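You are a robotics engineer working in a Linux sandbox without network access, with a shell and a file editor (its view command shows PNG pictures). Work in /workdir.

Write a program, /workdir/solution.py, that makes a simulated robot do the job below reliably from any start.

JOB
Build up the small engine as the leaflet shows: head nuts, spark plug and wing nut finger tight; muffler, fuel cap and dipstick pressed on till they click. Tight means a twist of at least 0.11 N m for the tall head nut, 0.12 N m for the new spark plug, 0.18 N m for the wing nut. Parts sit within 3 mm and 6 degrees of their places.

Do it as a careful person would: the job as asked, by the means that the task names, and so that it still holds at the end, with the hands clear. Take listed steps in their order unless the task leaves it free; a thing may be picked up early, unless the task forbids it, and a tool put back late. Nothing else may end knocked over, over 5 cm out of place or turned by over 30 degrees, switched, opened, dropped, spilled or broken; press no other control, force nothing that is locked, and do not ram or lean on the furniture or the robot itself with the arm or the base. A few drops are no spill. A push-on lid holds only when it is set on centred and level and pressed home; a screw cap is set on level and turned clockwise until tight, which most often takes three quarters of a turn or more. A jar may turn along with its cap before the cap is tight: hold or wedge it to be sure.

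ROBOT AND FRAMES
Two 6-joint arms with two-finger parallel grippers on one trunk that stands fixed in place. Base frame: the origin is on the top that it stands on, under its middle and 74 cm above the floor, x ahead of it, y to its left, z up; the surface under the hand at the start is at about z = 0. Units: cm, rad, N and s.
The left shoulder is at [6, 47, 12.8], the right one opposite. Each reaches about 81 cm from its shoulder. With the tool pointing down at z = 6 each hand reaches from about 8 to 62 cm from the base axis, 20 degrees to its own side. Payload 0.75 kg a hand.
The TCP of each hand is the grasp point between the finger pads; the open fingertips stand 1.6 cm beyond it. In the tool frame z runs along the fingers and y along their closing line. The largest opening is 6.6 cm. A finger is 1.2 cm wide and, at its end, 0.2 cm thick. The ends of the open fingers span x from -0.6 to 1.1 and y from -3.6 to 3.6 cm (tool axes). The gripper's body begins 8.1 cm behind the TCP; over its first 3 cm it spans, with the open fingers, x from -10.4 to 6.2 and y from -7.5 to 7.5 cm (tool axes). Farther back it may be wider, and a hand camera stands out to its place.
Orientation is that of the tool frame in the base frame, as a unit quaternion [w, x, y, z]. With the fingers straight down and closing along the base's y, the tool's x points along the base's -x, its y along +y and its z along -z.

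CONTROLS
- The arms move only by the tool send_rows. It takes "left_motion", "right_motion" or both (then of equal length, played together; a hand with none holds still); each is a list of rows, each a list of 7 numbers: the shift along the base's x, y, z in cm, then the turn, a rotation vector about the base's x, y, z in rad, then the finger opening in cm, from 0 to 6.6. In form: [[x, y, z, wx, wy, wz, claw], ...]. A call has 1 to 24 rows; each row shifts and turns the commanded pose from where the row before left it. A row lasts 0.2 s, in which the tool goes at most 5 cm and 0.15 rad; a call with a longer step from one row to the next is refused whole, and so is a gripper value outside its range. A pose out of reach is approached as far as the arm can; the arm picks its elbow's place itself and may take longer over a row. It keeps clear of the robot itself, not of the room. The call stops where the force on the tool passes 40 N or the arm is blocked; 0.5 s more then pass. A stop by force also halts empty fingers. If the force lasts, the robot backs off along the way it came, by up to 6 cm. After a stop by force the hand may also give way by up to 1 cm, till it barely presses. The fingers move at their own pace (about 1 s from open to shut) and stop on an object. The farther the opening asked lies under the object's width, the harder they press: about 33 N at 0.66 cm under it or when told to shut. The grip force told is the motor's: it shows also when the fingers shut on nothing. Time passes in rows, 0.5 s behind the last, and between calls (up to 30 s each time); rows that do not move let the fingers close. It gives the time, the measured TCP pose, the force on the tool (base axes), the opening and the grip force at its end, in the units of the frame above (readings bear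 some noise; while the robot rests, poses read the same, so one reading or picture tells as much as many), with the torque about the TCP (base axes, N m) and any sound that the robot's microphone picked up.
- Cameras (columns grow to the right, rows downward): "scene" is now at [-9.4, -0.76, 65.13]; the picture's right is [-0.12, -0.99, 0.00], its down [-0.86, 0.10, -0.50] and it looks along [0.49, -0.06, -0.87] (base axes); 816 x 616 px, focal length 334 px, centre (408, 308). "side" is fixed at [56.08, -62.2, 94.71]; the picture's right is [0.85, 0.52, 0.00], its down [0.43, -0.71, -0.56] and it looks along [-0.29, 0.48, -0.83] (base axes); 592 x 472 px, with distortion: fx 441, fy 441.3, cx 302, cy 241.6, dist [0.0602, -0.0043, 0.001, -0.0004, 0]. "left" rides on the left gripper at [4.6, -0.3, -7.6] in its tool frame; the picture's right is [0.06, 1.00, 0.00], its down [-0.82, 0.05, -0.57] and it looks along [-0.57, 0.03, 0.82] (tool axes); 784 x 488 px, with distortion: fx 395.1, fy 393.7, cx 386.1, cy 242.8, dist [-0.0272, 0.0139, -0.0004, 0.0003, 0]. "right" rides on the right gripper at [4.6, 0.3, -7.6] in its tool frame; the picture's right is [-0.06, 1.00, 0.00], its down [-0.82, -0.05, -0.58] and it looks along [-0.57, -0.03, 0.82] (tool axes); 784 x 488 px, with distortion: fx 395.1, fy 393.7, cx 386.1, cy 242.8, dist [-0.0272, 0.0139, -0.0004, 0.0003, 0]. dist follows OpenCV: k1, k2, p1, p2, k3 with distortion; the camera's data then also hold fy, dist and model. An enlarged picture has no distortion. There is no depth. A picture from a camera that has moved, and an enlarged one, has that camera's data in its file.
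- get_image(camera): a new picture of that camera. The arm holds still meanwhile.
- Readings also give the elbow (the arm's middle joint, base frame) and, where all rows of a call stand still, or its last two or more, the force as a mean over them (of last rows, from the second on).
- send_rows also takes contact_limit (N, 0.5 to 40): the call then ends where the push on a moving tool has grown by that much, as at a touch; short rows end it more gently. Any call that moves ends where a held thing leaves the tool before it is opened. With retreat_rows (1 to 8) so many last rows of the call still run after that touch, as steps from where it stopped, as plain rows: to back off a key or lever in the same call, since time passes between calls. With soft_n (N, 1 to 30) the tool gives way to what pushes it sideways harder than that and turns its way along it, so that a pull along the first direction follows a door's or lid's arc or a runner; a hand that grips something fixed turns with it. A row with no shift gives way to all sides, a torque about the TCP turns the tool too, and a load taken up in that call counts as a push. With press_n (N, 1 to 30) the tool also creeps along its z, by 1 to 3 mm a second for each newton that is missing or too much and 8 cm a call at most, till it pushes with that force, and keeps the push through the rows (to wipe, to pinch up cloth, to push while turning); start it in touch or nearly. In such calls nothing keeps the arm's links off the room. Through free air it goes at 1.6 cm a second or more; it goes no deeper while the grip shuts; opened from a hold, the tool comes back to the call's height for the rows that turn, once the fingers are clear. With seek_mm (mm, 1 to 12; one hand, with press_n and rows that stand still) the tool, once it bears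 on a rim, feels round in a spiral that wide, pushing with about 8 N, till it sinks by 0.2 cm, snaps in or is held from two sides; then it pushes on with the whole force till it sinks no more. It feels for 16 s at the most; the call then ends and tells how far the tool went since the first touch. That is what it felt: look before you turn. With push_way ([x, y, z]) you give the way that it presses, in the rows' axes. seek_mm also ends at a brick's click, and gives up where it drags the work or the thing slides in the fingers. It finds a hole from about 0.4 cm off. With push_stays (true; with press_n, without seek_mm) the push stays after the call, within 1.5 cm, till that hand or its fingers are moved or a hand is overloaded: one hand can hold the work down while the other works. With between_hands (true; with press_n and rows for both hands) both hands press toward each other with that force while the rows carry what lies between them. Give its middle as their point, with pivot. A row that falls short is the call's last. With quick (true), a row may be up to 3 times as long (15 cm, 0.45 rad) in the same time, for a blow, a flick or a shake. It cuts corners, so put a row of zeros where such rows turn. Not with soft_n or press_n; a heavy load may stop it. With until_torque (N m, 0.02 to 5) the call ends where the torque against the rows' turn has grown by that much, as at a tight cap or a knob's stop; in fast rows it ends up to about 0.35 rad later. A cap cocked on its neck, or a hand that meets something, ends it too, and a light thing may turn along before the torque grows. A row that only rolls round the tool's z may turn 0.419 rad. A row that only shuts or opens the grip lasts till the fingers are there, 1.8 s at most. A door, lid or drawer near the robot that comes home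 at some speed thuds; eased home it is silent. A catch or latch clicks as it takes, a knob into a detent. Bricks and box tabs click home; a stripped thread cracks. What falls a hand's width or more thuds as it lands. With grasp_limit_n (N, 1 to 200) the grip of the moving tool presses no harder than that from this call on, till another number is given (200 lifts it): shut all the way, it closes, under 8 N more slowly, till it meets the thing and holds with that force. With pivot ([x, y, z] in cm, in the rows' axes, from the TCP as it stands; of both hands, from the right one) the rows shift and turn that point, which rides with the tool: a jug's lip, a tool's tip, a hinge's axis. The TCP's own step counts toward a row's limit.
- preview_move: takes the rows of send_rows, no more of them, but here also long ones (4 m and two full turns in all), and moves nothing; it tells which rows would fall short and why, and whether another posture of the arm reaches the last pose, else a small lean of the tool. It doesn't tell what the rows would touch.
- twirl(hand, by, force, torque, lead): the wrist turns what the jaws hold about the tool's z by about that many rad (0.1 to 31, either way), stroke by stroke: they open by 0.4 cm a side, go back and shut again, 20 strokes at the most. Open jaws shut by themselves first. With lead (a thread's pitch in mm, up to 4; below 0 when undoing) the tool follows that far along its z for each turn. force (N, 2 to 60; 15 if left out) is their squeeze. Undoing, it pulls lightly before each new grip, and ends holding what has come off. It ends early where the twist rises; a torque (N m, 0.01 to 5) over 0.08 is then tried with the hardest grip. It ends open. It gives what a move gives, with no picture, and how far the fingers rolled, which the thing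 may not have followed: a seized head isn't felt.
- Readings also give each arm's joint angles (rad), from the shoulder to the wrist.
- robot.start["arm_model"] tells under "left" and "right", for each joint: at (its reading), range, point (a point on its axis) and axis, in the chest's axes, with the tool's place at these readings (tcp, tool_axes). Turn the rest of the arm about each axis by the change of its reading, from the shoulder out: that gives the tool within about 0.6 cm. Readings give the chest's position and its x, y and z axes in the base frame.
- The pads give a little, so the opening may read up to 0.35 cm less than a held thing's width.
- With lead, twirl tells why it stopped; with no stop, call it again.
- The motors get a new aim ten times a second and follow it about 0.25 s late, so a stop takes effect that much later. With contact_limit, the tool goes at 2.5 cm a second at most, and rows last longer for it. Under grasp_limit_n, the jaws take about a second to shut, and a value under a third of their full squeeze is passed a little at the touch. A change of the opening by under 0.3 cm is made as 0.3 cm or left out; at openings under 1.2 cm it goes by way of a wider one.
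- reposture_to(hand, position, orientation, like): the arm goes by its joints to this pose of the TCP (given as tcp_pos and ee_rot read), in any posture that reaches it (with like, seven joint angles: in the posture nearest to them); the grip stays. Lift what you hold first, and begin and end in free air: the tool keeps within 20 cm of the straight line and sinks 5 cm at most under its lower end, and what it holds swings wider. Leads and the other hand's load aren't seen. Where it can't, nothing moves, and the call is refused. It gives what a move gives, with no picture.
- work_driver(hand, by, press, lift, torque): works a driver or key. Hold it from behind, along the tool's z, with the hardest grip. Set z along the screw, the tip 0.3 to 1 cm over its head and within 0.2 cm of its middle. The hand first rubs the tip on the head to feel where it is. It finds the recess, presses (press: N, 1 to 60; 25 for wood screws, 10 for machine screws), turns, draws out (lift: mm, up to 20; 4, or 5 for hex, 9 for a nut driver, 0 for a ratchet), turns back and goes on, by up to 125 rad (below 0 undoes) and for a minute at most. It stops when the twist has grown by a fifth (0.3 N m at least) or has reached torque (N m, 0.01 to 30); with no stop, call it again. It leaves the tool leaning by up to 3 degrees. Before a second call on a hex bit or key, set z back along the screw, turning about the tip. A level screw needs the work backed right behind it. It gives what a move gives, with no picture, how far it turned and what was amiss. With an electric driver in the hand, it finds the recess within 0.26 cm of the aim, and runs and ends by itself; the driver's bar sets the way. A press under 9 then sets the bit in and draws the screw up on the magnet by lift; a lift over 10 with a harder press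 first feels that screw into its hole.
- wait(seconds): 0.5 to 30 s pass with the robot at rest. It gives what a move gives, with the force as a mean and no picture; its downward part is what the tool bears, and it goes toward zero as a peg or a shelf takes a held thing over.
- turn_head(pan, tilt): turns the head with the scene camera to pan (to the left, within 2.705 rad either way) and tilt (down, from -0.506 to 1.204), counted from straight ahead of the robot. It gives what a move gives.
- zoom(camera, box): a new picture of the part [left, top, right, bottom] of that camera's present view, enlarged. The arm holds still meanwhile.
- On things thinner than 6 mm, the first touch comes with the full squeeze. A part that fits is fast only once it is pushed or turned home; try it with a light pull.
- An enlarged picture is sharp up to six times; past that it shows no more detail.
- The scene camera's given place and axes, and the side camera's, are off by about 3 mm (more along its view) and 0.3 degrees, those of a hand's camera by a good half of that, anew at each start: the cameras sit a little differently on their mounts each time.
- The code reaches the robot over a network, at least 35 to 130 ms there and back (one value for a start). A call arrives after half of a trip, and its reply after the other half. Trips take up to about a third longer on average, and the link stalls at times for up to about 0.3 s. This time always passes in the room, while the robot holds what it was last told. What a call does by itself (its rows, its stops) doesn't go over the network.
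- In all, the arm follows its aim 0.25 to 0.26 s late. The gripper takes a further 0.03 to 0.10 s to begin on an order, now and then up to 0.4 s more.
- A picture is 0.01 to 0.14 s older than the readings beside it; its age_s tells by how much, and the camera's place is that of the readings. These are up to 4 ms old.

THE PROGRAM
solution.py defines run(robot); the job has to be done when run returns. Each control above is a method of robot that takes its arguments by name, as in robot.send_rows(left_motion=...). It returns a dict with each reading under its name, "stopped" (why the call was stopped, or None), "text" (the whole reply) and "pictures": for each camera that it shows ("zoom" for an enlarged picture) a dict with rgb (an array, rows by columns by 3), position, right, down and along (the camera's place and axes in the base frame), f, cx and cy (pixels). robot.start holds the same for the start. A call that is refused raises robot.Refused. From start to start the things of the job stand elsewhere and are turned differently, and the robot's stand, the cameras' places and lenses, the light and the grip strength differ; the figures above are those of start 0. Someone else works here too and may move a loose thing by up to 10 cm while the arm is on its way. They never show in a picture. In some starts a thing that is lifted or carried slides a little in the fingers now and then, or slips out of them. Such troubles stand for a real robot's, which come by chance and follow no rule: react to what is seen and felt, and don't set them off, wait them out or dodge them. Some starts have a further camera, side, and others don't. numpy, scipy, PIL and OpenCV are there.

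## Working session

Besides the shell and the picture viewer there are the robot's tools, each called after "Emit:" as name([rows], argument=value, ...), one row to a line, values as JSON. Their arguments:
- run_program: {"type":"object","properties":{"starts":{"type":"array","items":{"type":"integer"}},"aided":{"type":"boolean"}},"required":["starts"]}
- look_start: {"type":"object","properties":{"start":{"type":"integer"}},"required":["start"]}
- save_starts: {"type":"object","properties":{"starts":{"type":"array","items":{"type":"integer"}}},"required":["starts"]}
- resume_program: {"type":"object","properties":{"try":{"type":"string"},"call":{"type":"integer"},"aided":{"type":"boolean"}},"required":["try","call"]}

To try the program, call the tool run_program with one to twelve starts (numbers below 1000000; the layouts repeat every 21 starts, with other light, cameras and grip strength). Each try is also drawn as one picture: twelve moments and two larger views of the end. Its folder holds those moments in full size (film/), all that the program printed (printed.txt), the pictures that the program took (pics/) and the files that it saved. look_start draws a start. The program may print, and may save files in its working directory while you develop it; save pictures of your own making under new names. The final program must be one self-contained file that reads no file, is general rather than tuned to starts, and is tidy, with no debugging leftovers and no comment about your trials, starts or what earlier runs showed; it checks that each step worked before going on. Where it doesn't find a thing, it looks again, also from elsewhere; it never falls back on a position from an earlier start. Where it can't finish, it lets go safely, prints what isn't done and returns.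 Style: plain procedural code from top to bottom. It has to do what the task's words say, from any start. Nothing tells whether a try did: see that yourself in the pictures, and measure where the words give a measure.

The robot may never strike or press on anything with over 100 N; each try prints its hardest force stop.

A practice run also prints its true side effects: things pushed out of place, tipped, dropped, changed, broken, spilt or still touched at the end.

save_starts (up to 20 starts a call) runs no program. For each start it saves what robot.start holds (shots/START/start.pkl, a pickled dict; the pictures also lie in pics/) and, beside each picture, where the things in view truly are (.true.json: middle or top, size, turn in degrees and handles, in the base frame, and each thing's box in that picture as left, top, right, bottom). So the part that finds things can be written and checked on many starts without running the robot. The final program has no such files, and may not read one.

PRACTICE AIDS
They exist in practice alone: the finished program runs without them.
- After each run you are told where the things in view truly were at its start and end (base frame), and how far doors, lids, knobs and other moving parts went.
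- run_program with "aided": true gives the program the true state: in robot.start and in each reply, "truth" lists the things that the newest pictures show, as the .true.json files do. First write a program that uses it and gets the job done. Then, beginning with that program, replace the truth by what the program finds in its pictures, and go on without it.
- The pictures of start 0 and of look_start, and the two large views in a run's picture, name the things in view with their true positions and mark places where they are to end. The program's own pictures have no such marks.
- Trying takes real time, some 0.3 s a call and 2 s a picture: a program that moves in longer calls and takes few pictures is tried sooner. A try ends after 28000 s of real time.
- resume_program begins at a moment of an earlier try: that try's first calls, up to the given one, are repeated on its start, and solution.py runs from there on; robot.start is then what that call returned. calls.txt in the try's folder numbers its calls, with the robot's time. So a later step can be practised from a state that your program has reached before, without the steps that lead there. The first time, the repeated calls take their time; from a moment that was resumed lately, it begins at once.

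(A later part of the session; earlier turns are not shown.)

```bash
cd /workdir && cat src/g_world.py src/h_motion.py
```

```text
# ---------------------------------------------------------------- what is known of the robot and the room

world = SimpleNamespace()
FIRST_ERROR = {'scene': 4, 'left': 10, 'right': 22}
ERROR_SPREADS = np.r_[1e3, 1e3, 0.1, 1.0,  # the engine's place and turn
                      0.3, 0.3, 0.5, [0.3 * DEG] * 3,  # the scene camera
                      ([0.025, 0.01, 0.012, 0.06, 0.03, 0.03] + [0.15] * 3 + [0.2 * DEG] * 3) * 2]  # each arm's joints and camera


class Trouble(Exception):
    """Something didn't go as planned."""


def ask(control, **arguments):
    reply = getattr(world.robot, control)(**arguments)
    if 'time_s' in reply:
        world.reading = reply
    return reply


def read_tool(hand):
    return pose(world.reading[hand + '_tcp_pos'], Rotation.from_quat(np.roll(world.reading[hand + '_ee_rot'], -1)).as_matrix())


def joint_errors(hand):
    return world.errors[FIRST_ERROR[hand]:][:6]


def joints_now(hand):
    return backward(hand, read_tool(hand)) + joint_errors(hand)


def tool_now(hand):
    return forward(hand, joints_now(hand))


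def width_now(hand):
    return world.reading[hand + '_gripper_width']


def engine_pose(errors):
    return pose(errors[:3], about_z(errors[3]))


def camera_pose(camera, read, errors):
    """Where a camera truly is when its pose reads so."""
    errors = errors[FIRST_ERROR[camera]:]
    if camera in HANDS:
        mount = world.arms[camera].mount
        read, errors = forward(camera, backward(camera, read @ inverse(mount)) + errors[:6]) @ mount, errors[6:]
    return read @ pose(errors[:3], turn(errors[3:6]))


def sighting_misfit(sighting, errors):
    expected = inverse(camera_pose(sighting.camera, sighting.read, errors)) @ engine_pose(errors)
    change = inverse(sighting.seen) @ expected
    return sighting.weight @ np.r_[place(change, UP * DECK) - UP * DECK, turn_vector(change[:3, :3])]


def calibrate():
    """Finds the errors of the readings that best explain all sightings of the engine."""
    for _ in range(2):
        normal, pull = np.diag(ERROR_SPREADS ** -2), -world.errors / ERROR_SPREADS ** 2
        for sighting in world.sightings:
            first = FIRST_ERROR[sighting.camera]
            used = np.r_[:4, first:first + (12 if sighting.camera in HANDS else 6)]
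            misfit = sighting_misfit(sighting, world.errors)
            if sighting.rates is None or len(world.sightings) < 12:
                sighting.rates = np.array([(sighting_misfit(sighting, world.errors + 1e-5 * step) - misfit) / 1e-5
                                           for step in np.eye(len(pull))[used]])
            trust = 1 / (1 + sighting.settled * (misfit @ misfit) / 30)
            normal[np.ix_(used, used)] += trust * sighting.rates @ sighting.rates.T
            pull[used] -= trust * sighting.rates @ misfit
        world.errors = world.errors + np.linalg.solve(normal, pull)
    world.engine = engine_pose(world.errors)


def things(without=()):
    """The name and pose of everything that stands about or is held."""
    found = [('engine', world.engine)] + world.furniture
    for part in world.parts:
        if part.frame is not None and not any(part is other for other in without):
            found.append((part.name, tool_now(part.hand) @ part.in_hand if part.hand else part.frame))
    return found


def lens_view(camera, frame):
    """What a camera would show from a pose, without the picture."""
    return SimpleNamespace(**{**vars(world.lenses[camera]), 'frame': frame, 'hulls': [], 'things': []})


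def look(camera, at=None, half=12.0):
    """A new view, enlarged round a point if one is given."""
    if at is None:
        picture = ask('get_image', camera=camera)['pictures'][camera]
    else:
        whole = lens_view(camera, tool_now(camera) @ world.arms[camera].mount if camera in HANDS else world.lenses[camera].frame)
        size = whole.size / np.clip(whole.size[1] / (2 * half * pixels_per_cm(whole, at)), 1.2, 6)
        corner = np.clip(project(whole, at) - size / 2, 0, whole.size - size)
        picture = ask('zoom', camera=camera, box=[int(v) for v in (*corner, *(corner + size))])['pictures']['zoom']
    view = make_view(picture)
    view.camera, view.read = camera, view.frame
    view.frame = camera_pose(camera, view.read, world.errors)
    for hand in HANDS:
        elbow, wrist, tool = arm_links(hand, joints_now(hand))
        pieces = [place(tool, piece) for piece in hand_pieces(width_now(hand))]
        view.hulls += [hull_planes(piece, 0.12) for piece in pieces[:6]] if hand == camera else \
            [hull_planes(piece, 0.3) for piece in pieces + [link_corners(elbow, wrist, 3.2), link_corners(SHOULDER[hand], elbow, 4.5)]]
    return view


def hide_behind(views, without=(), engine=True):
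    """Tells the views which things may stand in the way of the one sought."""
    for view in views:
        view.things = [(bulk_of(name), frame) for name, frame in things(without)[not engine:]]
    return views


def sight_engine(view, reach=0.25):
    """Fits the engine in a view, learns from it, and gives the engine's pose as that view shows it."""
    hide_behind([view], engine=False)
    shifts, turns = np.array([reach] * 3) * 0.6, np.array([reach] * 3) * (0.025 if view.camera in HANDS else 0.008)
    free = freedom(place(world.engine, UP * DECK), shifts, turns, world.engine[:3, :3])
    starts = [turned(world.engine, view.frame[:3, 2] * angle, free.pivot) for angle in np.arange(-int(reach / 2), int(reach / 2) + 1) * 0.04]
    result = search(shape_of('engine'), starts, [view], free, reach) if reach > 0.5 else \
        fit(shape_of('engine'), world.engine, [view], free, [0.25, 0.2, 0.15, 0.1, 0.07, 0.05])
    if result.score < 0.38 or result.count < 120:
        return None
    spread = np.diag(np.r_[shifts, turns])
    doubt = spread @ np.linalg.inv(result.information - 0.999 * np.eye(6)) @ spread + np.diag([0.02] * 3 + [0.1 * DEG] * 3) ** 2
    seen = inverse(view.frame) @ result.frame
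    world.sightings.append(SimpleNamespace(camera=view.camera, read=view.read, seen=seen, rates=None, settled=reach <= 0.5,
                                           weight=np.linalg.cholesky(np.linalg.inv(doubt)).T))
    calibrate()
    view.frame = camera_pose(view.camera, view.read, world.errors)
    return view.frame @ seen


# ---------------------------------------------------------------- keeping clear

JOINT_LOW = np.array([-2.9, -1.6, 0.42, -2.6, 0.22, -3.0])
JOINT_HIGH = np.array([2.9, 1.15, 3.02, 2.6, 2.14, 3.0])
POSTS = [((0, 0), 2.6, 70), ((0, 0), 5.5, 5)] + \
    [(SHOULDER[hand][:2], radius, top) for hand in HANDS for radius, top in ((10.2, 2.2), (7.0, 17))]
REST_POSTURE = np.array([0, -0.75, 1.95, 0, 1.85, 0])
FAR = 5.0


def in_range(joints):
    return ((joints > JOINT_LOW) & (joints < JOINT_HIGH)).all(-1)


def room_around(centres, radii, obstacles, floor=True):
    """The least distance of each set of balls (sets, balls, 3) from the table, the robot's posts and the obstacles."""
    x, y, z = np.moveaxis(centres, -1, 0)
    room = np.minimum(z + 0.12 if floor else FAR, FAR) + 0 * z
    low, high = centres.min((0, 1)), centres.max((0, 1))
    for (px, py), radius, top in POSTS:
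        if (low[:2] - radius - FAR < (px, py)).all() and (high[:2] + radius + FAR > (px, py)).all():
            room = np.minimum(room, np.maximum(np.hypot(x - px, y - py) - radius, z - top))
    for name, frame in obstacles:
        bulk = bulk_of(name)
        corners = place(frame, list(product(*zip(bulk.low, bulk.high))))
        first, last = corners.min(0), corners.max(0)
        if (first < high).all() and (last > low).all():
            near = (z < last[2]) & (x > first[0]) & (x < last[0]) & (y > first[1]) & (y < last[1])
            distance = distance_to(bulk, place(inverse(frame), centres[near]))
            room[near] = np.minimum(room[near], np.where(distance < bulk.margin - 1e-3, distance, FAR))
    return (room - radii).min(1)


def arm_room(hand, joints, opening, obstacles):
    """How far the hand and the forearm stay from the obstacles in each of some postures."""
    elbow, wrist, tool = arm_links(hand, joints)
    balls = hand_balls(opening)
    forearm = wrist[:, None] + (elbow - wrist)[:, None] * np.linspace(0, 0.6, 6)[:, None]
    return np.minimum(room_around(place(tool, balls[:, :3]), balls[:, 3], obstacles), room_around(forearm, 3.5, obstacles) * 2)


def part_room(name, frames, obstacles, floor=True):
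    points = bulk_of(name).creases[:, :3]
    return room_around(place(frames, points[::1 + len(points) // 150]), 0.0, obstacles, floor)


def held_by(hand):
    return next((part for part in world.parts if part.hand == hand), None)


def path_room(hand, path):
    part = held_by(hand)
    obstacles = things([part])
    room = arm_room(hand, path, world.arms[hand].opening if part is None else width_now(hand), obstacles)
    return room if part is None else np.minimum(room, part_room(part.name, forward(hand, path) @ part.in_hand, obstacles))


# ---------------------------------------------------------------- moving

def dead_band(hand, joints):
    """The middle and half width of the band by which each joint trails its aim, from weight and friction."""
    elbow, wrist, tool = arm_links(hand, joints)
    outward = np.array([np.cos(joints[0]), np.sin(joints[0]), 0])
    elbow, wrist, tip = (np.array([elbow, wrist, tool[:3, 3]]) - SHOULDER[hand]) @ outward
    shoulder_load, elbow_load = 0.081 * elbow + 0.084 * wrist + 0.03 * tip, 0.084 * wrist + 0.03 * tip - 0.114 * elbow
    return (1e-3 * np.array([0, -2.7 * shoulder_load, -3.2 * elbow_load, 0, -0.5, 0]),
            1e-3 * np.array([4.5, max(2.0 * abs(shoulder_load), 4), 2.1 * abs(elbow_load), 3.3, 1.5, 3.5]))


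def aim_for(hand, joints, ways=0):
    middle, half = dead_band(hand, joints)
    return joints - joint_errors(hand) + middle + ways * half + world.arms[hand].bias


def retake(hand):
    """Sets the aim, which is unknown after a stop, to where the arm stands."""
    arm = world.arms[hand]
    arm.aim = aim_for(hand, joints_now(hand))
    target = forward(hand, arm.aim)
    ask('reposture_to', hand=hand, position=target[:3, 3].tolist(), like=world.reading[hand + '_joint angles'],
        orientation=np.roll(Rotation.from_matrix(target[:3, :3]).as_quat(), 1).tolist())


def rows_through(hand, aims, opening):
    """Rows that lead the aim through these joint angles, each with the aim at its end."""
    rows, last = [], world.arms[hand].aim
    for aim in aims:
        step = difference(forward(hand, last), forward(hand, aim))
        count = int(max(norm(step[:3]) / 4.7, norm(step[3:]) / 0.143)) + 1
        ends = np.linspace(last, aim, count + 1)
        tools = forward(hand, ends)
        rows += [([*difference(a, b).tolist(), float(opening)], end) for a, b, end in zip(tools, tools[1:], ends[1:])]
        last = aim
    return rows


def play(hand, path, free=True, **limits):
    """Moves through true joint angles, a row each, leading every joint by its friction; tells if it got through."""
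    arm = world.arms[hand]
    anchor, ways, aims = joints_now(hand), np.zeros(6), []
    for joints in path:
        moving = np.abs(joints - anchor) > 7e-4
        ways, anchor = np.where(moving, np.sign(joints - anchor), ways), np.where(moving, joints, anchor)
        aims.append(aim_for(hand, joints, ways))
    rows = rows_through(hand, aims, arm.opening)
    for first in range(0, len(rows), 24):
        batch = rows[first:first + 24]
        reply = ask('send_rows', **{hand + '_motion': [row for row, _ in batch]}, **limits)
        arm.aim = batch[-1][1]
        if reply['stopped'] or any('out of reach' in key for key in reply):
            retake(hand)
            return False
    if free:
        lag = np.clip(path[-1] - joints_now(hand), -0.04, 0.04)
        arm.bias = np.clip(arm.bias + lag * np.clip(np.abs(lag) * 100, 0.3, 0.9), -0.06, 0.06)
    return True


def set_fingers(hand, opening, **limits):
    world.arms[hand].opening = float(np.clip(opening, 0, 6.6))
    ask('send_rows', **{hand + '_motion': [[0.0] * 6 + [world.arms[hand].opening]] * 2}, **limits)


def line(start, end, count):
    step = difference(start, end)
    return np.array([pose(start[:3, 3] + share * step[:3], turn(share * step[3:]) @ start[:3, :3])
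                     for share in np.arange(1, count + 1) / count])


def glide(hand, target, pace=1.0, free=True, **limits):
    """Moves the tool along a straight line, by so many cm a row."""
    start = tool_now(hand)
    step = difference(start, target)
    path = backward(hand, line(start, target, int(max(norm(step[:3]), 15 * norm(step[3:])) / pace) + 1))
    if np.abs(np.diff(np.vstack([joints_now(hand), path]), axis=0)).max() > 0.6:
        raise Trouble('the wrist is at its limit')
    return play(hand, path, free, **limits)


def settle(hand, target, tolerance=0.05, point=(0, 0, 0)):
    """Corrects the pose till a point of the tool is within tolerance of its place."""
    for _ in range(7):
        now = tool_now(hand)
        if norm(place(now, point) - place(target, point)) < tolerance and norm(difference(now, target)[3:]) < 0.012:
            break
        if not glide(hand, target):
            raise Trouble('the arm was held up')


def raised(hand, joints, height):
    """The posture with the hand that much higher, and drawn in as far as the reach asks."""
    _, wrist, tool = arm_links(hand, joints)
    offset = wrist + UP * height - SHOULDER[hand]
    widest = np.sqrt(max(max(57.0, norm(wrist - SHOULDER[hand])) ** 2 - offset[2] ** 2, 1))
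    offset[:2] *= min(1, widest / norm(offset[:2]))
    return np.clip(backward(hand, shifted(tool, offset + SHOULDER[hand] - wrist)), JOINT_LOW, JOINT_HIGH) if height else joints


def rows_along(hand, corners):
    """Postures, a row each, along a path with corners; slow near its ends and corners."""
    path = []
    for start, end in zip(corners, corners[1:]):
        tools = forward(hand, np.linspace(start, end, 7))
        steps = np.array([difference(a, b) for a, b in zip(tools, tools[1:])])
        count = int(6 * max(norm(steps[:, :3], axis=1).max() / 3.6, norm(steps[:, 3:], axis=1).max() / 0.115)) + 2
        speeds = np.r_[0.5, np.ones(count - 2), 0.4]
        path += list(start + (np.cumsum(speeds) / speeds.sum())[:, None] * (end - start)) * bool(np.abs(end - start).max() > 1e-6)
    return np.array(path or corners[-1:])


def stops_near(hand, joints):
    """Postures by which the hand may leave a tight place."""
    tool = forward(hand, joints)
    inward = unit(SHOULDER[hand] - tool[:3, 3]) * [5, 5, 0]
    back, drawn = backward(hand, np.array([backed(tool, 4), shifted(tool, inward + UP * 5)])).clip(JOINT_LOW, JOINT_HIGH)
    lifted = [raised(hand, base, height) for base in (joints, back, drawn) for height in (4, 9, 16, 26)]
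    return [back, drawn] + lifted + [base + swing * np.eye(6)[0] for base in lifted[1::8] for swing in (-0.25, 0.25)]


def free_way(hand, start, goal):
    """The corners of the shortest way that keeps clear of everything."""
    stops = np.array([start, goal, REST_POSTURE, *stops_near(hand, start), *stops_near(hand, goal)])
    places, end_rooms = forward(hand, stops)[:, :3, 3], path_room(hand, stops[:2])
    lengths = 2 + np.maximum(norm(places - places[:, None], axis=-1) / 3.6, norm(stops - stops[:, None], axis=-1) / 0.115)
    safe = {}
    while True:
        before, route = dijkstra(lengths, indices=1, return_predecessors=True)[1], [0]
        while route[-1] != 1:
            route.append(before[route[-1]])
        legs = {tuple(sorted(leg)) for leg in zip(route, route[1:])}
        if legs <= set(safe):
            break
        for a, b in legs - set(safe):
            path = np.linspace(stops[a], stops[b], int(2 * lengths[a, b]))
            room, from_ends = path_room(hand, path), norm(forward(hand, path)[:, None, :3, 3] - places[:2], axis=-1)
            wanted = np.minimum(end_rooms - 0.2 + 0.2 * from_ends, 1.8).min(1)
            safe[a, b] = (room > np.minimum(wanted - 0.3, 0.5)).all()
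            lengths[a, b] = lengths[b, a] = lengths[a, b] + 20 * (wanted - room).clip(0).max() + 500 * (not safe[a, b])
    if not all(safe[leg] for leg in legs):
        raise Trouble('there is no free way')
    return stops[route]


def travel(hand, goal):
    if not play(hand, rows_along(hand, free_way(hand, joints_now(hand), goal))):
        raise Trouble('the arm was held up')


def park(hand):
    if np.abs(joints_now(hand) - REST_POSTURE).max() > 0.1:
        travel(hand, REST_POSTURE)


def take_over(hand):
    """Sends the other arm out of the way."""
    park(HANDS[hand == 'left'])
```

```bash
cd /workdir && cat src/i_grasps.py src/j_start.py
```

```text
# ---------------------------------------------------------------- choosing grasps

SPINS = pose(rotation=spins(2, np.arange(24) * 15 * DEG))
LEANS = np.arange(-180, 180, 7.5) * DEG


def gripping(hold, lean=0.0, flip=0):
    """The tool's pose in the part's frame for a grip, leaning from the part's axis."""
    square = turn(np.cross((0, 1, 0), hold.closing) * 90 * DEG)
    return backed(pose(hold.at, square @ about_z(np.pi * flip) @ about_y(np.pi - lean)), hold.depth)


@lru_cache(None)
def grasps_of(name):
    """The ways to hold a part, each with the tool's pose in the part's frame."""
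    grasps = []
    for hold in KINDS[name].grips:
        hulls = [hull_planes(piece, 0) for piece in hand_pieces(hold.width)]
        endwise = hold.closing is UP
        for lean, flip in product(LEANS[::12] if endwise and KINDS[name].folds != 2 else LEANS, range(1 + (KINDS[name].folds == 1 or endwise))):
            tool = gripping(hold, lean, flip)
            points = place(inverse(tool), shape_of(name).creases[:, :3])
            if all((points @ planes[:, :3].T + planes[:, 3]).max(1).min() > -0.13 for planes in hulls):
                grasps.append(SimpleNamespace(**vars(hold), tool=tool, lean=lean))
    return grasps


def alike(name, frame, any_spin=False):
    """The poses of a part that come to the same thing."""
    folds = KINDS[name].folds
    return frame @ SPINS[::24 if folds == 1 else 12 if folds == 2 and not any_spin else 1]


def posture_cost(joints):
    """Grows where the arm is stretched, folded, twisted or near a limit."""
    q = np.moveaxis(joints, -1, 0)
    cost = 8 * (0.8 - q[2]).clip(0) ** 2 + 4 * (q[2] - 2.6).clip(0) ** 2 + 3 * (0.7 - q[4]).clip(0) ** 2 + \
        0.12 * q[3] ** 2 + 0.03 * q[5] ** 2 + 10 * (np.abs(q[5]) - 2.7).clip(0) ** 2
    return np.where(in_range(joints), cost, np.inf)


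def visit_costs(hand, tools):
    """The cost of the postures for each series of poses (series, poses, 4, 4), and those postures."""
    joints = backward(hand, tools)
    smooth = np.abs(np.diff(joints, axis=1)).max((1, 2), initial=0) < 1.0
    return np.where(smooth, posture_cost(joints).max(1), np.inf), joints


def with_room(hand, costs, joints, opening, obstacles, least=0.06):
    """Adds the cost of tight places to those costs."""
    costs, possible = costs.copy(), np.isfinite(costs)
    if possible.any():
        room = arm_room(hand, joints[possible].reshape(-1, 6), opening, obstacles).reshape(possible.sum(), -1).min(1)
        costs[possible] += np.where(room > least, 0.25 / (room.clip(0) + 0.15), np.inf)
    return costs


def open_width(grasp):
    return min(grasp.width + (0.4 if grasp.sink else 0.9), 6.6)


def goals_on_engine(name, seat):
    """The poses at which a part may be let go over its seat, with their costs and the height of the way down."""
    kind = KINDS[name]
    frames = [alike(name, shifted(world.engine @ seat, UP * height), True) for height in kind.let_go]
    heights = np.repeat(kind.let_go, len(frames[0]))
    return SimpleNamespace(frames=np.vstack(frames), costs=np.abs(heights - heights[0]), rises=kind.entry + 1.5 - heights, heights=heights,
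                           dearest=DEAR)


def lift_of(part):
    """How far a part has to go straight up to come free."""
    for name, frame in world.furniture:
        if name == 'rack' and distance_to(bulk_of(name), place(inverse(frame), part.frame[:3, 3])) < 0:
            return RACK_TOP + 1.2 - part.frame[2, 3]
    on_seat = part.seat is not None and norm(place(inverse(world.engine @ part.seat), part.frame[:3, 3])[:2]) < 0.8 and part.frame[2, 3] > 4
    return 1.5 + on_seat * max(part.seat[2, 3] + KINDS[part.name].entry - part.frame[2, 3], 0) if on_seat else 1.5


def pick_options(part, hand, grasp):
    tools = alike(part.name, part.frame) @ grasp.tool
    tools = tools[(tools[:, 2, 2] < -0.45) & (np.abs(tools[:, 2, 1]) < 0.45)]
    costs, joints = visit_costs(hand, np.stack([backed(tools, 5.5), backed(tools, 2), tools, shifted(tools, UP * lift_of(part))], 1))
    costs += grasp.cost + 1.5 * (tools[:, 2, 2] + 1) + 6 * tools[:, 2, 1] ** 2
    for failed in part.failed:
        costs += 1.0 * (norm(tools[:, :3, 2] - failed[:3, 2], axis=1) + norm(np.cross(tools[:, :3, 1], failed[:3, 1]), axis=1) < 0.4)
    return SimpleNamespace(tools=tools, costs=costs, joints=joints)


def put_options(goals, hand, grip):
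    tools = goals.frames @ grip
    index = np.nonzero((tools[:, 2, 2] < 0.15) & (np.abs(tools[:, 2, 1]) < 0.45))[0]
    tools, rises = tools[index], goals.rises[index, None] * UP
    costs, joints = visit_costs(hand, np.stack([shifted(tools, rises), shifted(tools, rises / 2), tools, backed(tools, 2.5)], 1))
    return SimpleNamespace(tools=tools, costs=costs + goals.costs[index] + 1.5 * (tools[:, 2, 2] + 1), joints=joints, index=index)


def plan_move(part, goals, hands=HANDS):
    """The best grasp to take a part from where it is to one of some goals."""
    obstacles, options = things([part]), []
    for hand, grasp in product(hands, grasps_of(part.name)):
        picks = pick_options(part, hand, grasp)
        if np.isfinite(picks.costs).any() and grasp.cost < goals.dearest:
            puts = put_options(goals, hand, grasp.tool)
            options.append((picks.costs.min() + puts.costs.min(initial=np.inf), hand, grasp, picks, puts))
    best = SimpleNamespace(cost=np.inf)
    for bound, hand, grasp, picks, puts in sorted(options, key=lambda option: option[0]):
        if bound + 0.3 >= best.cost:
            break
        pick_costs = with_room(hand, picks.costs, picks.joints, open_width(grasp), obstacles)
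        if pick_costs.min() + puts.costs.min() < best.cost:
            put_costs = with_room(hand, puts.costs, puts.joints, min(grasp.width + KINDS[part.name].spread, 6.6), obstacles)
            if pick_costs.min() + put_costs.min() < best.cost:
                best = SimpleNamespace(cost=pick_costs.min() + put_costs.min(), hand=hand, grasp=grasp,
                                       pick=picks.tools[pick_costs.argmin()], put=puts.tools[put_costs.argmin()],
                                       goal=puts.index[put_costs.argmin()])
    return best


def resting_pose(name, spot, lean, yaw):
    """A part on the table with its middle over a spot, its top leaning by so many degrees towards yaw."""
    shape, rotation = shape_of(name), about_z(yaw) @ about_y(lean * DEG)
    low = (shape.creases[:, :3] @ rotation[2]).min()
    return pose((*(spot - (rotation @ shape.middle)[:2]), -low), rotation)


def free_spots(part):
    """For each arm a roomy spot in easy reach, and one between the arms."""
    spots = np.mgrid[10:46:1.5, -48:48.1:1.5].reshape(2, -1).T
    around = np.vstack([polygon(radius, 12) for radius in (0.1, 2.5, 5)])
    balls = np.dstack([spots[:, None] + around, np.ones((len(spots), len(around)))])
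    obstacles = things([part])
    room = np.minimum(room_around(balls, 0.0, obstacles, False), room_around(balls + UP * 8, 0.0, obstacles, False))
    reach = np.array([norm(spots - SHOULDER[hand][:2], axis=1) for hand in HANDS])
    merits = [room.clip(max=3) - 0.01 * (reach[k] - 38) ** 2 - 0.03 * norm(spots - part.frame[:2, 3], axis=1) for k in (0, 1)]
    return [spots[merit.argmax()] for merit in merits + [room.clip(max=3) - 0.01 * (reach.max(0) - 38) ** 2]]


def goals_on_table(part, goals):
    """Poses on the table from which the part could well be taken to its goals."""
    frames, costs = [], []
    for spot in free_spots(part):
        yaw = heading(SHOULDER[HANDS[int(spot[1] < 0)]][:2] - spot)
        for lean in set(KINDS[part.name].rests) - {180}:
            for swing in [0] if lean == 0 and KINDS[part.name].folds != 1 else [0, -50, 50] if lean else range(0, 360, 60):
                frame = resting_pose(part.name, spot, lean, yaw + swing * DEG)
                if part_room(part.name, frame[None], things([part]), False)[0] > 1:
                    stand_in = SimpleNamespace(**{**vars(part), 'frame': frame, 'failed': []})
                    real, part.frame = part.frame, None
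                    cost = plan_move(stand_in, goals).cost
                    part.frame = real
                    frames += list(alike(part.name, shifted(frame, UP * 0.1), lean == 0))
                    costs += [cost] * (len(frames) - len(costs))
    return SimpleNamespace(frames=np.reshape(frames, (-1, 4, 4)), costs=np.array(costs), rises=np.full(len(costs), 3.0),
                           dearest=np.inf)


# ---------------------------------------------------------------- getting to know the engine and the arms

def begin(robot):
    world.robot, world.reading = robot, robot.start
    world.errors, world.sightings, world.furniture, world.parts = np.zeros(len(ERROR_SPREADS)), [], [], []
    world.lenses = {hand: make_view(robot.start['pictures'][hand]) for hand in HANDS}
    world.arms = {hand: SimpleNamespace(aim=None, bias=np.zeros(6), opening=6.6, mount=inverse(read_tool(hand)) @ world.lenses[hand].frame)
                  for hand in HANDS}
    world.engine = pose((30, 0, 0))
    for hand in HANDS:
        retake(hand)
        if not play(hand, rows_along(hand, [joints_now(hand), raised(hand, REST_POSTURE, 6), REST_POSTURE])):
            raise Trouble('the arm was held up')


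def find_engine():
    for pan in (0.0, 0.25, -0.25):
        ask('turn_head', pan=pan, tilt=0.98)
        view = world.lenses['scene'] = look('scene')
        starts = [pose((32, 40 * pan, 0), about_z(yaw)) for yaw in np.arange(-24, 25, 8) * DEG]
        result = search(shape_of('engine'), starts, [view], freedom((32, 40 * pan, 10), [6, 6, 0.2], [0.003, 0.003, 0.1]), 14, 5, 1200)
        if result.score > 0.4:
            world.errors[:4] = *result.frame[:2, 3], 0, heading(result.frame[:3, 0])
            world.engine = engine_pose(world.errors)
            if sight_engine(look('scene', place(world.engine, UP * 12), 15), 1.0) is not None:
                return
    raise Trouble('the engine is not to be seen')


def viewing_pose(hand, point, distance, swing, lean, roll):
    """The tool's pose that shows a point above the fingertips; swing and roll count from the arm's own side."""
    side = heading(point - SHOULDER[hand])
    rotation = about_z(side + swing) @ about_y(np.pi - lean) @ about_z(roll)
    return pose(point, rotation) @ pose((1.5 + 0.12 * distance, 0, -distance))


def calibrate_arm(hand):
    """Looks at the engine from several sides, which shows how far the arm's readings are off."""
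    take_over(hand)
    side, sighted = 1 if hand == 'left' else -1, 0
    for distance, swing, lean, roll in ((14, 0, 30, 0), (11, 45, 35, -20), (9, 0, 12, 75), (9, -40, 45, 20), (9, 0, 15, -70),
                                        (12, 20, 55, 0), (16, -20, 25, 30)):
        joints = backward(hand, viewing_pose(hand, place(world.engine, UP * DECK), distance, *np.array([swing * side, lean, roll * side]) * DEG))
        if sighted < 5 and in_range(joints):
            travel(hand, joints)
            sighted += sight_engine(look(hand), (6, 3, 1.5, 1, 0.8)[sighted]) is not None
    if sighted < 3:
        raise Trouble(f'the {hand} hand does not see the engine')
```

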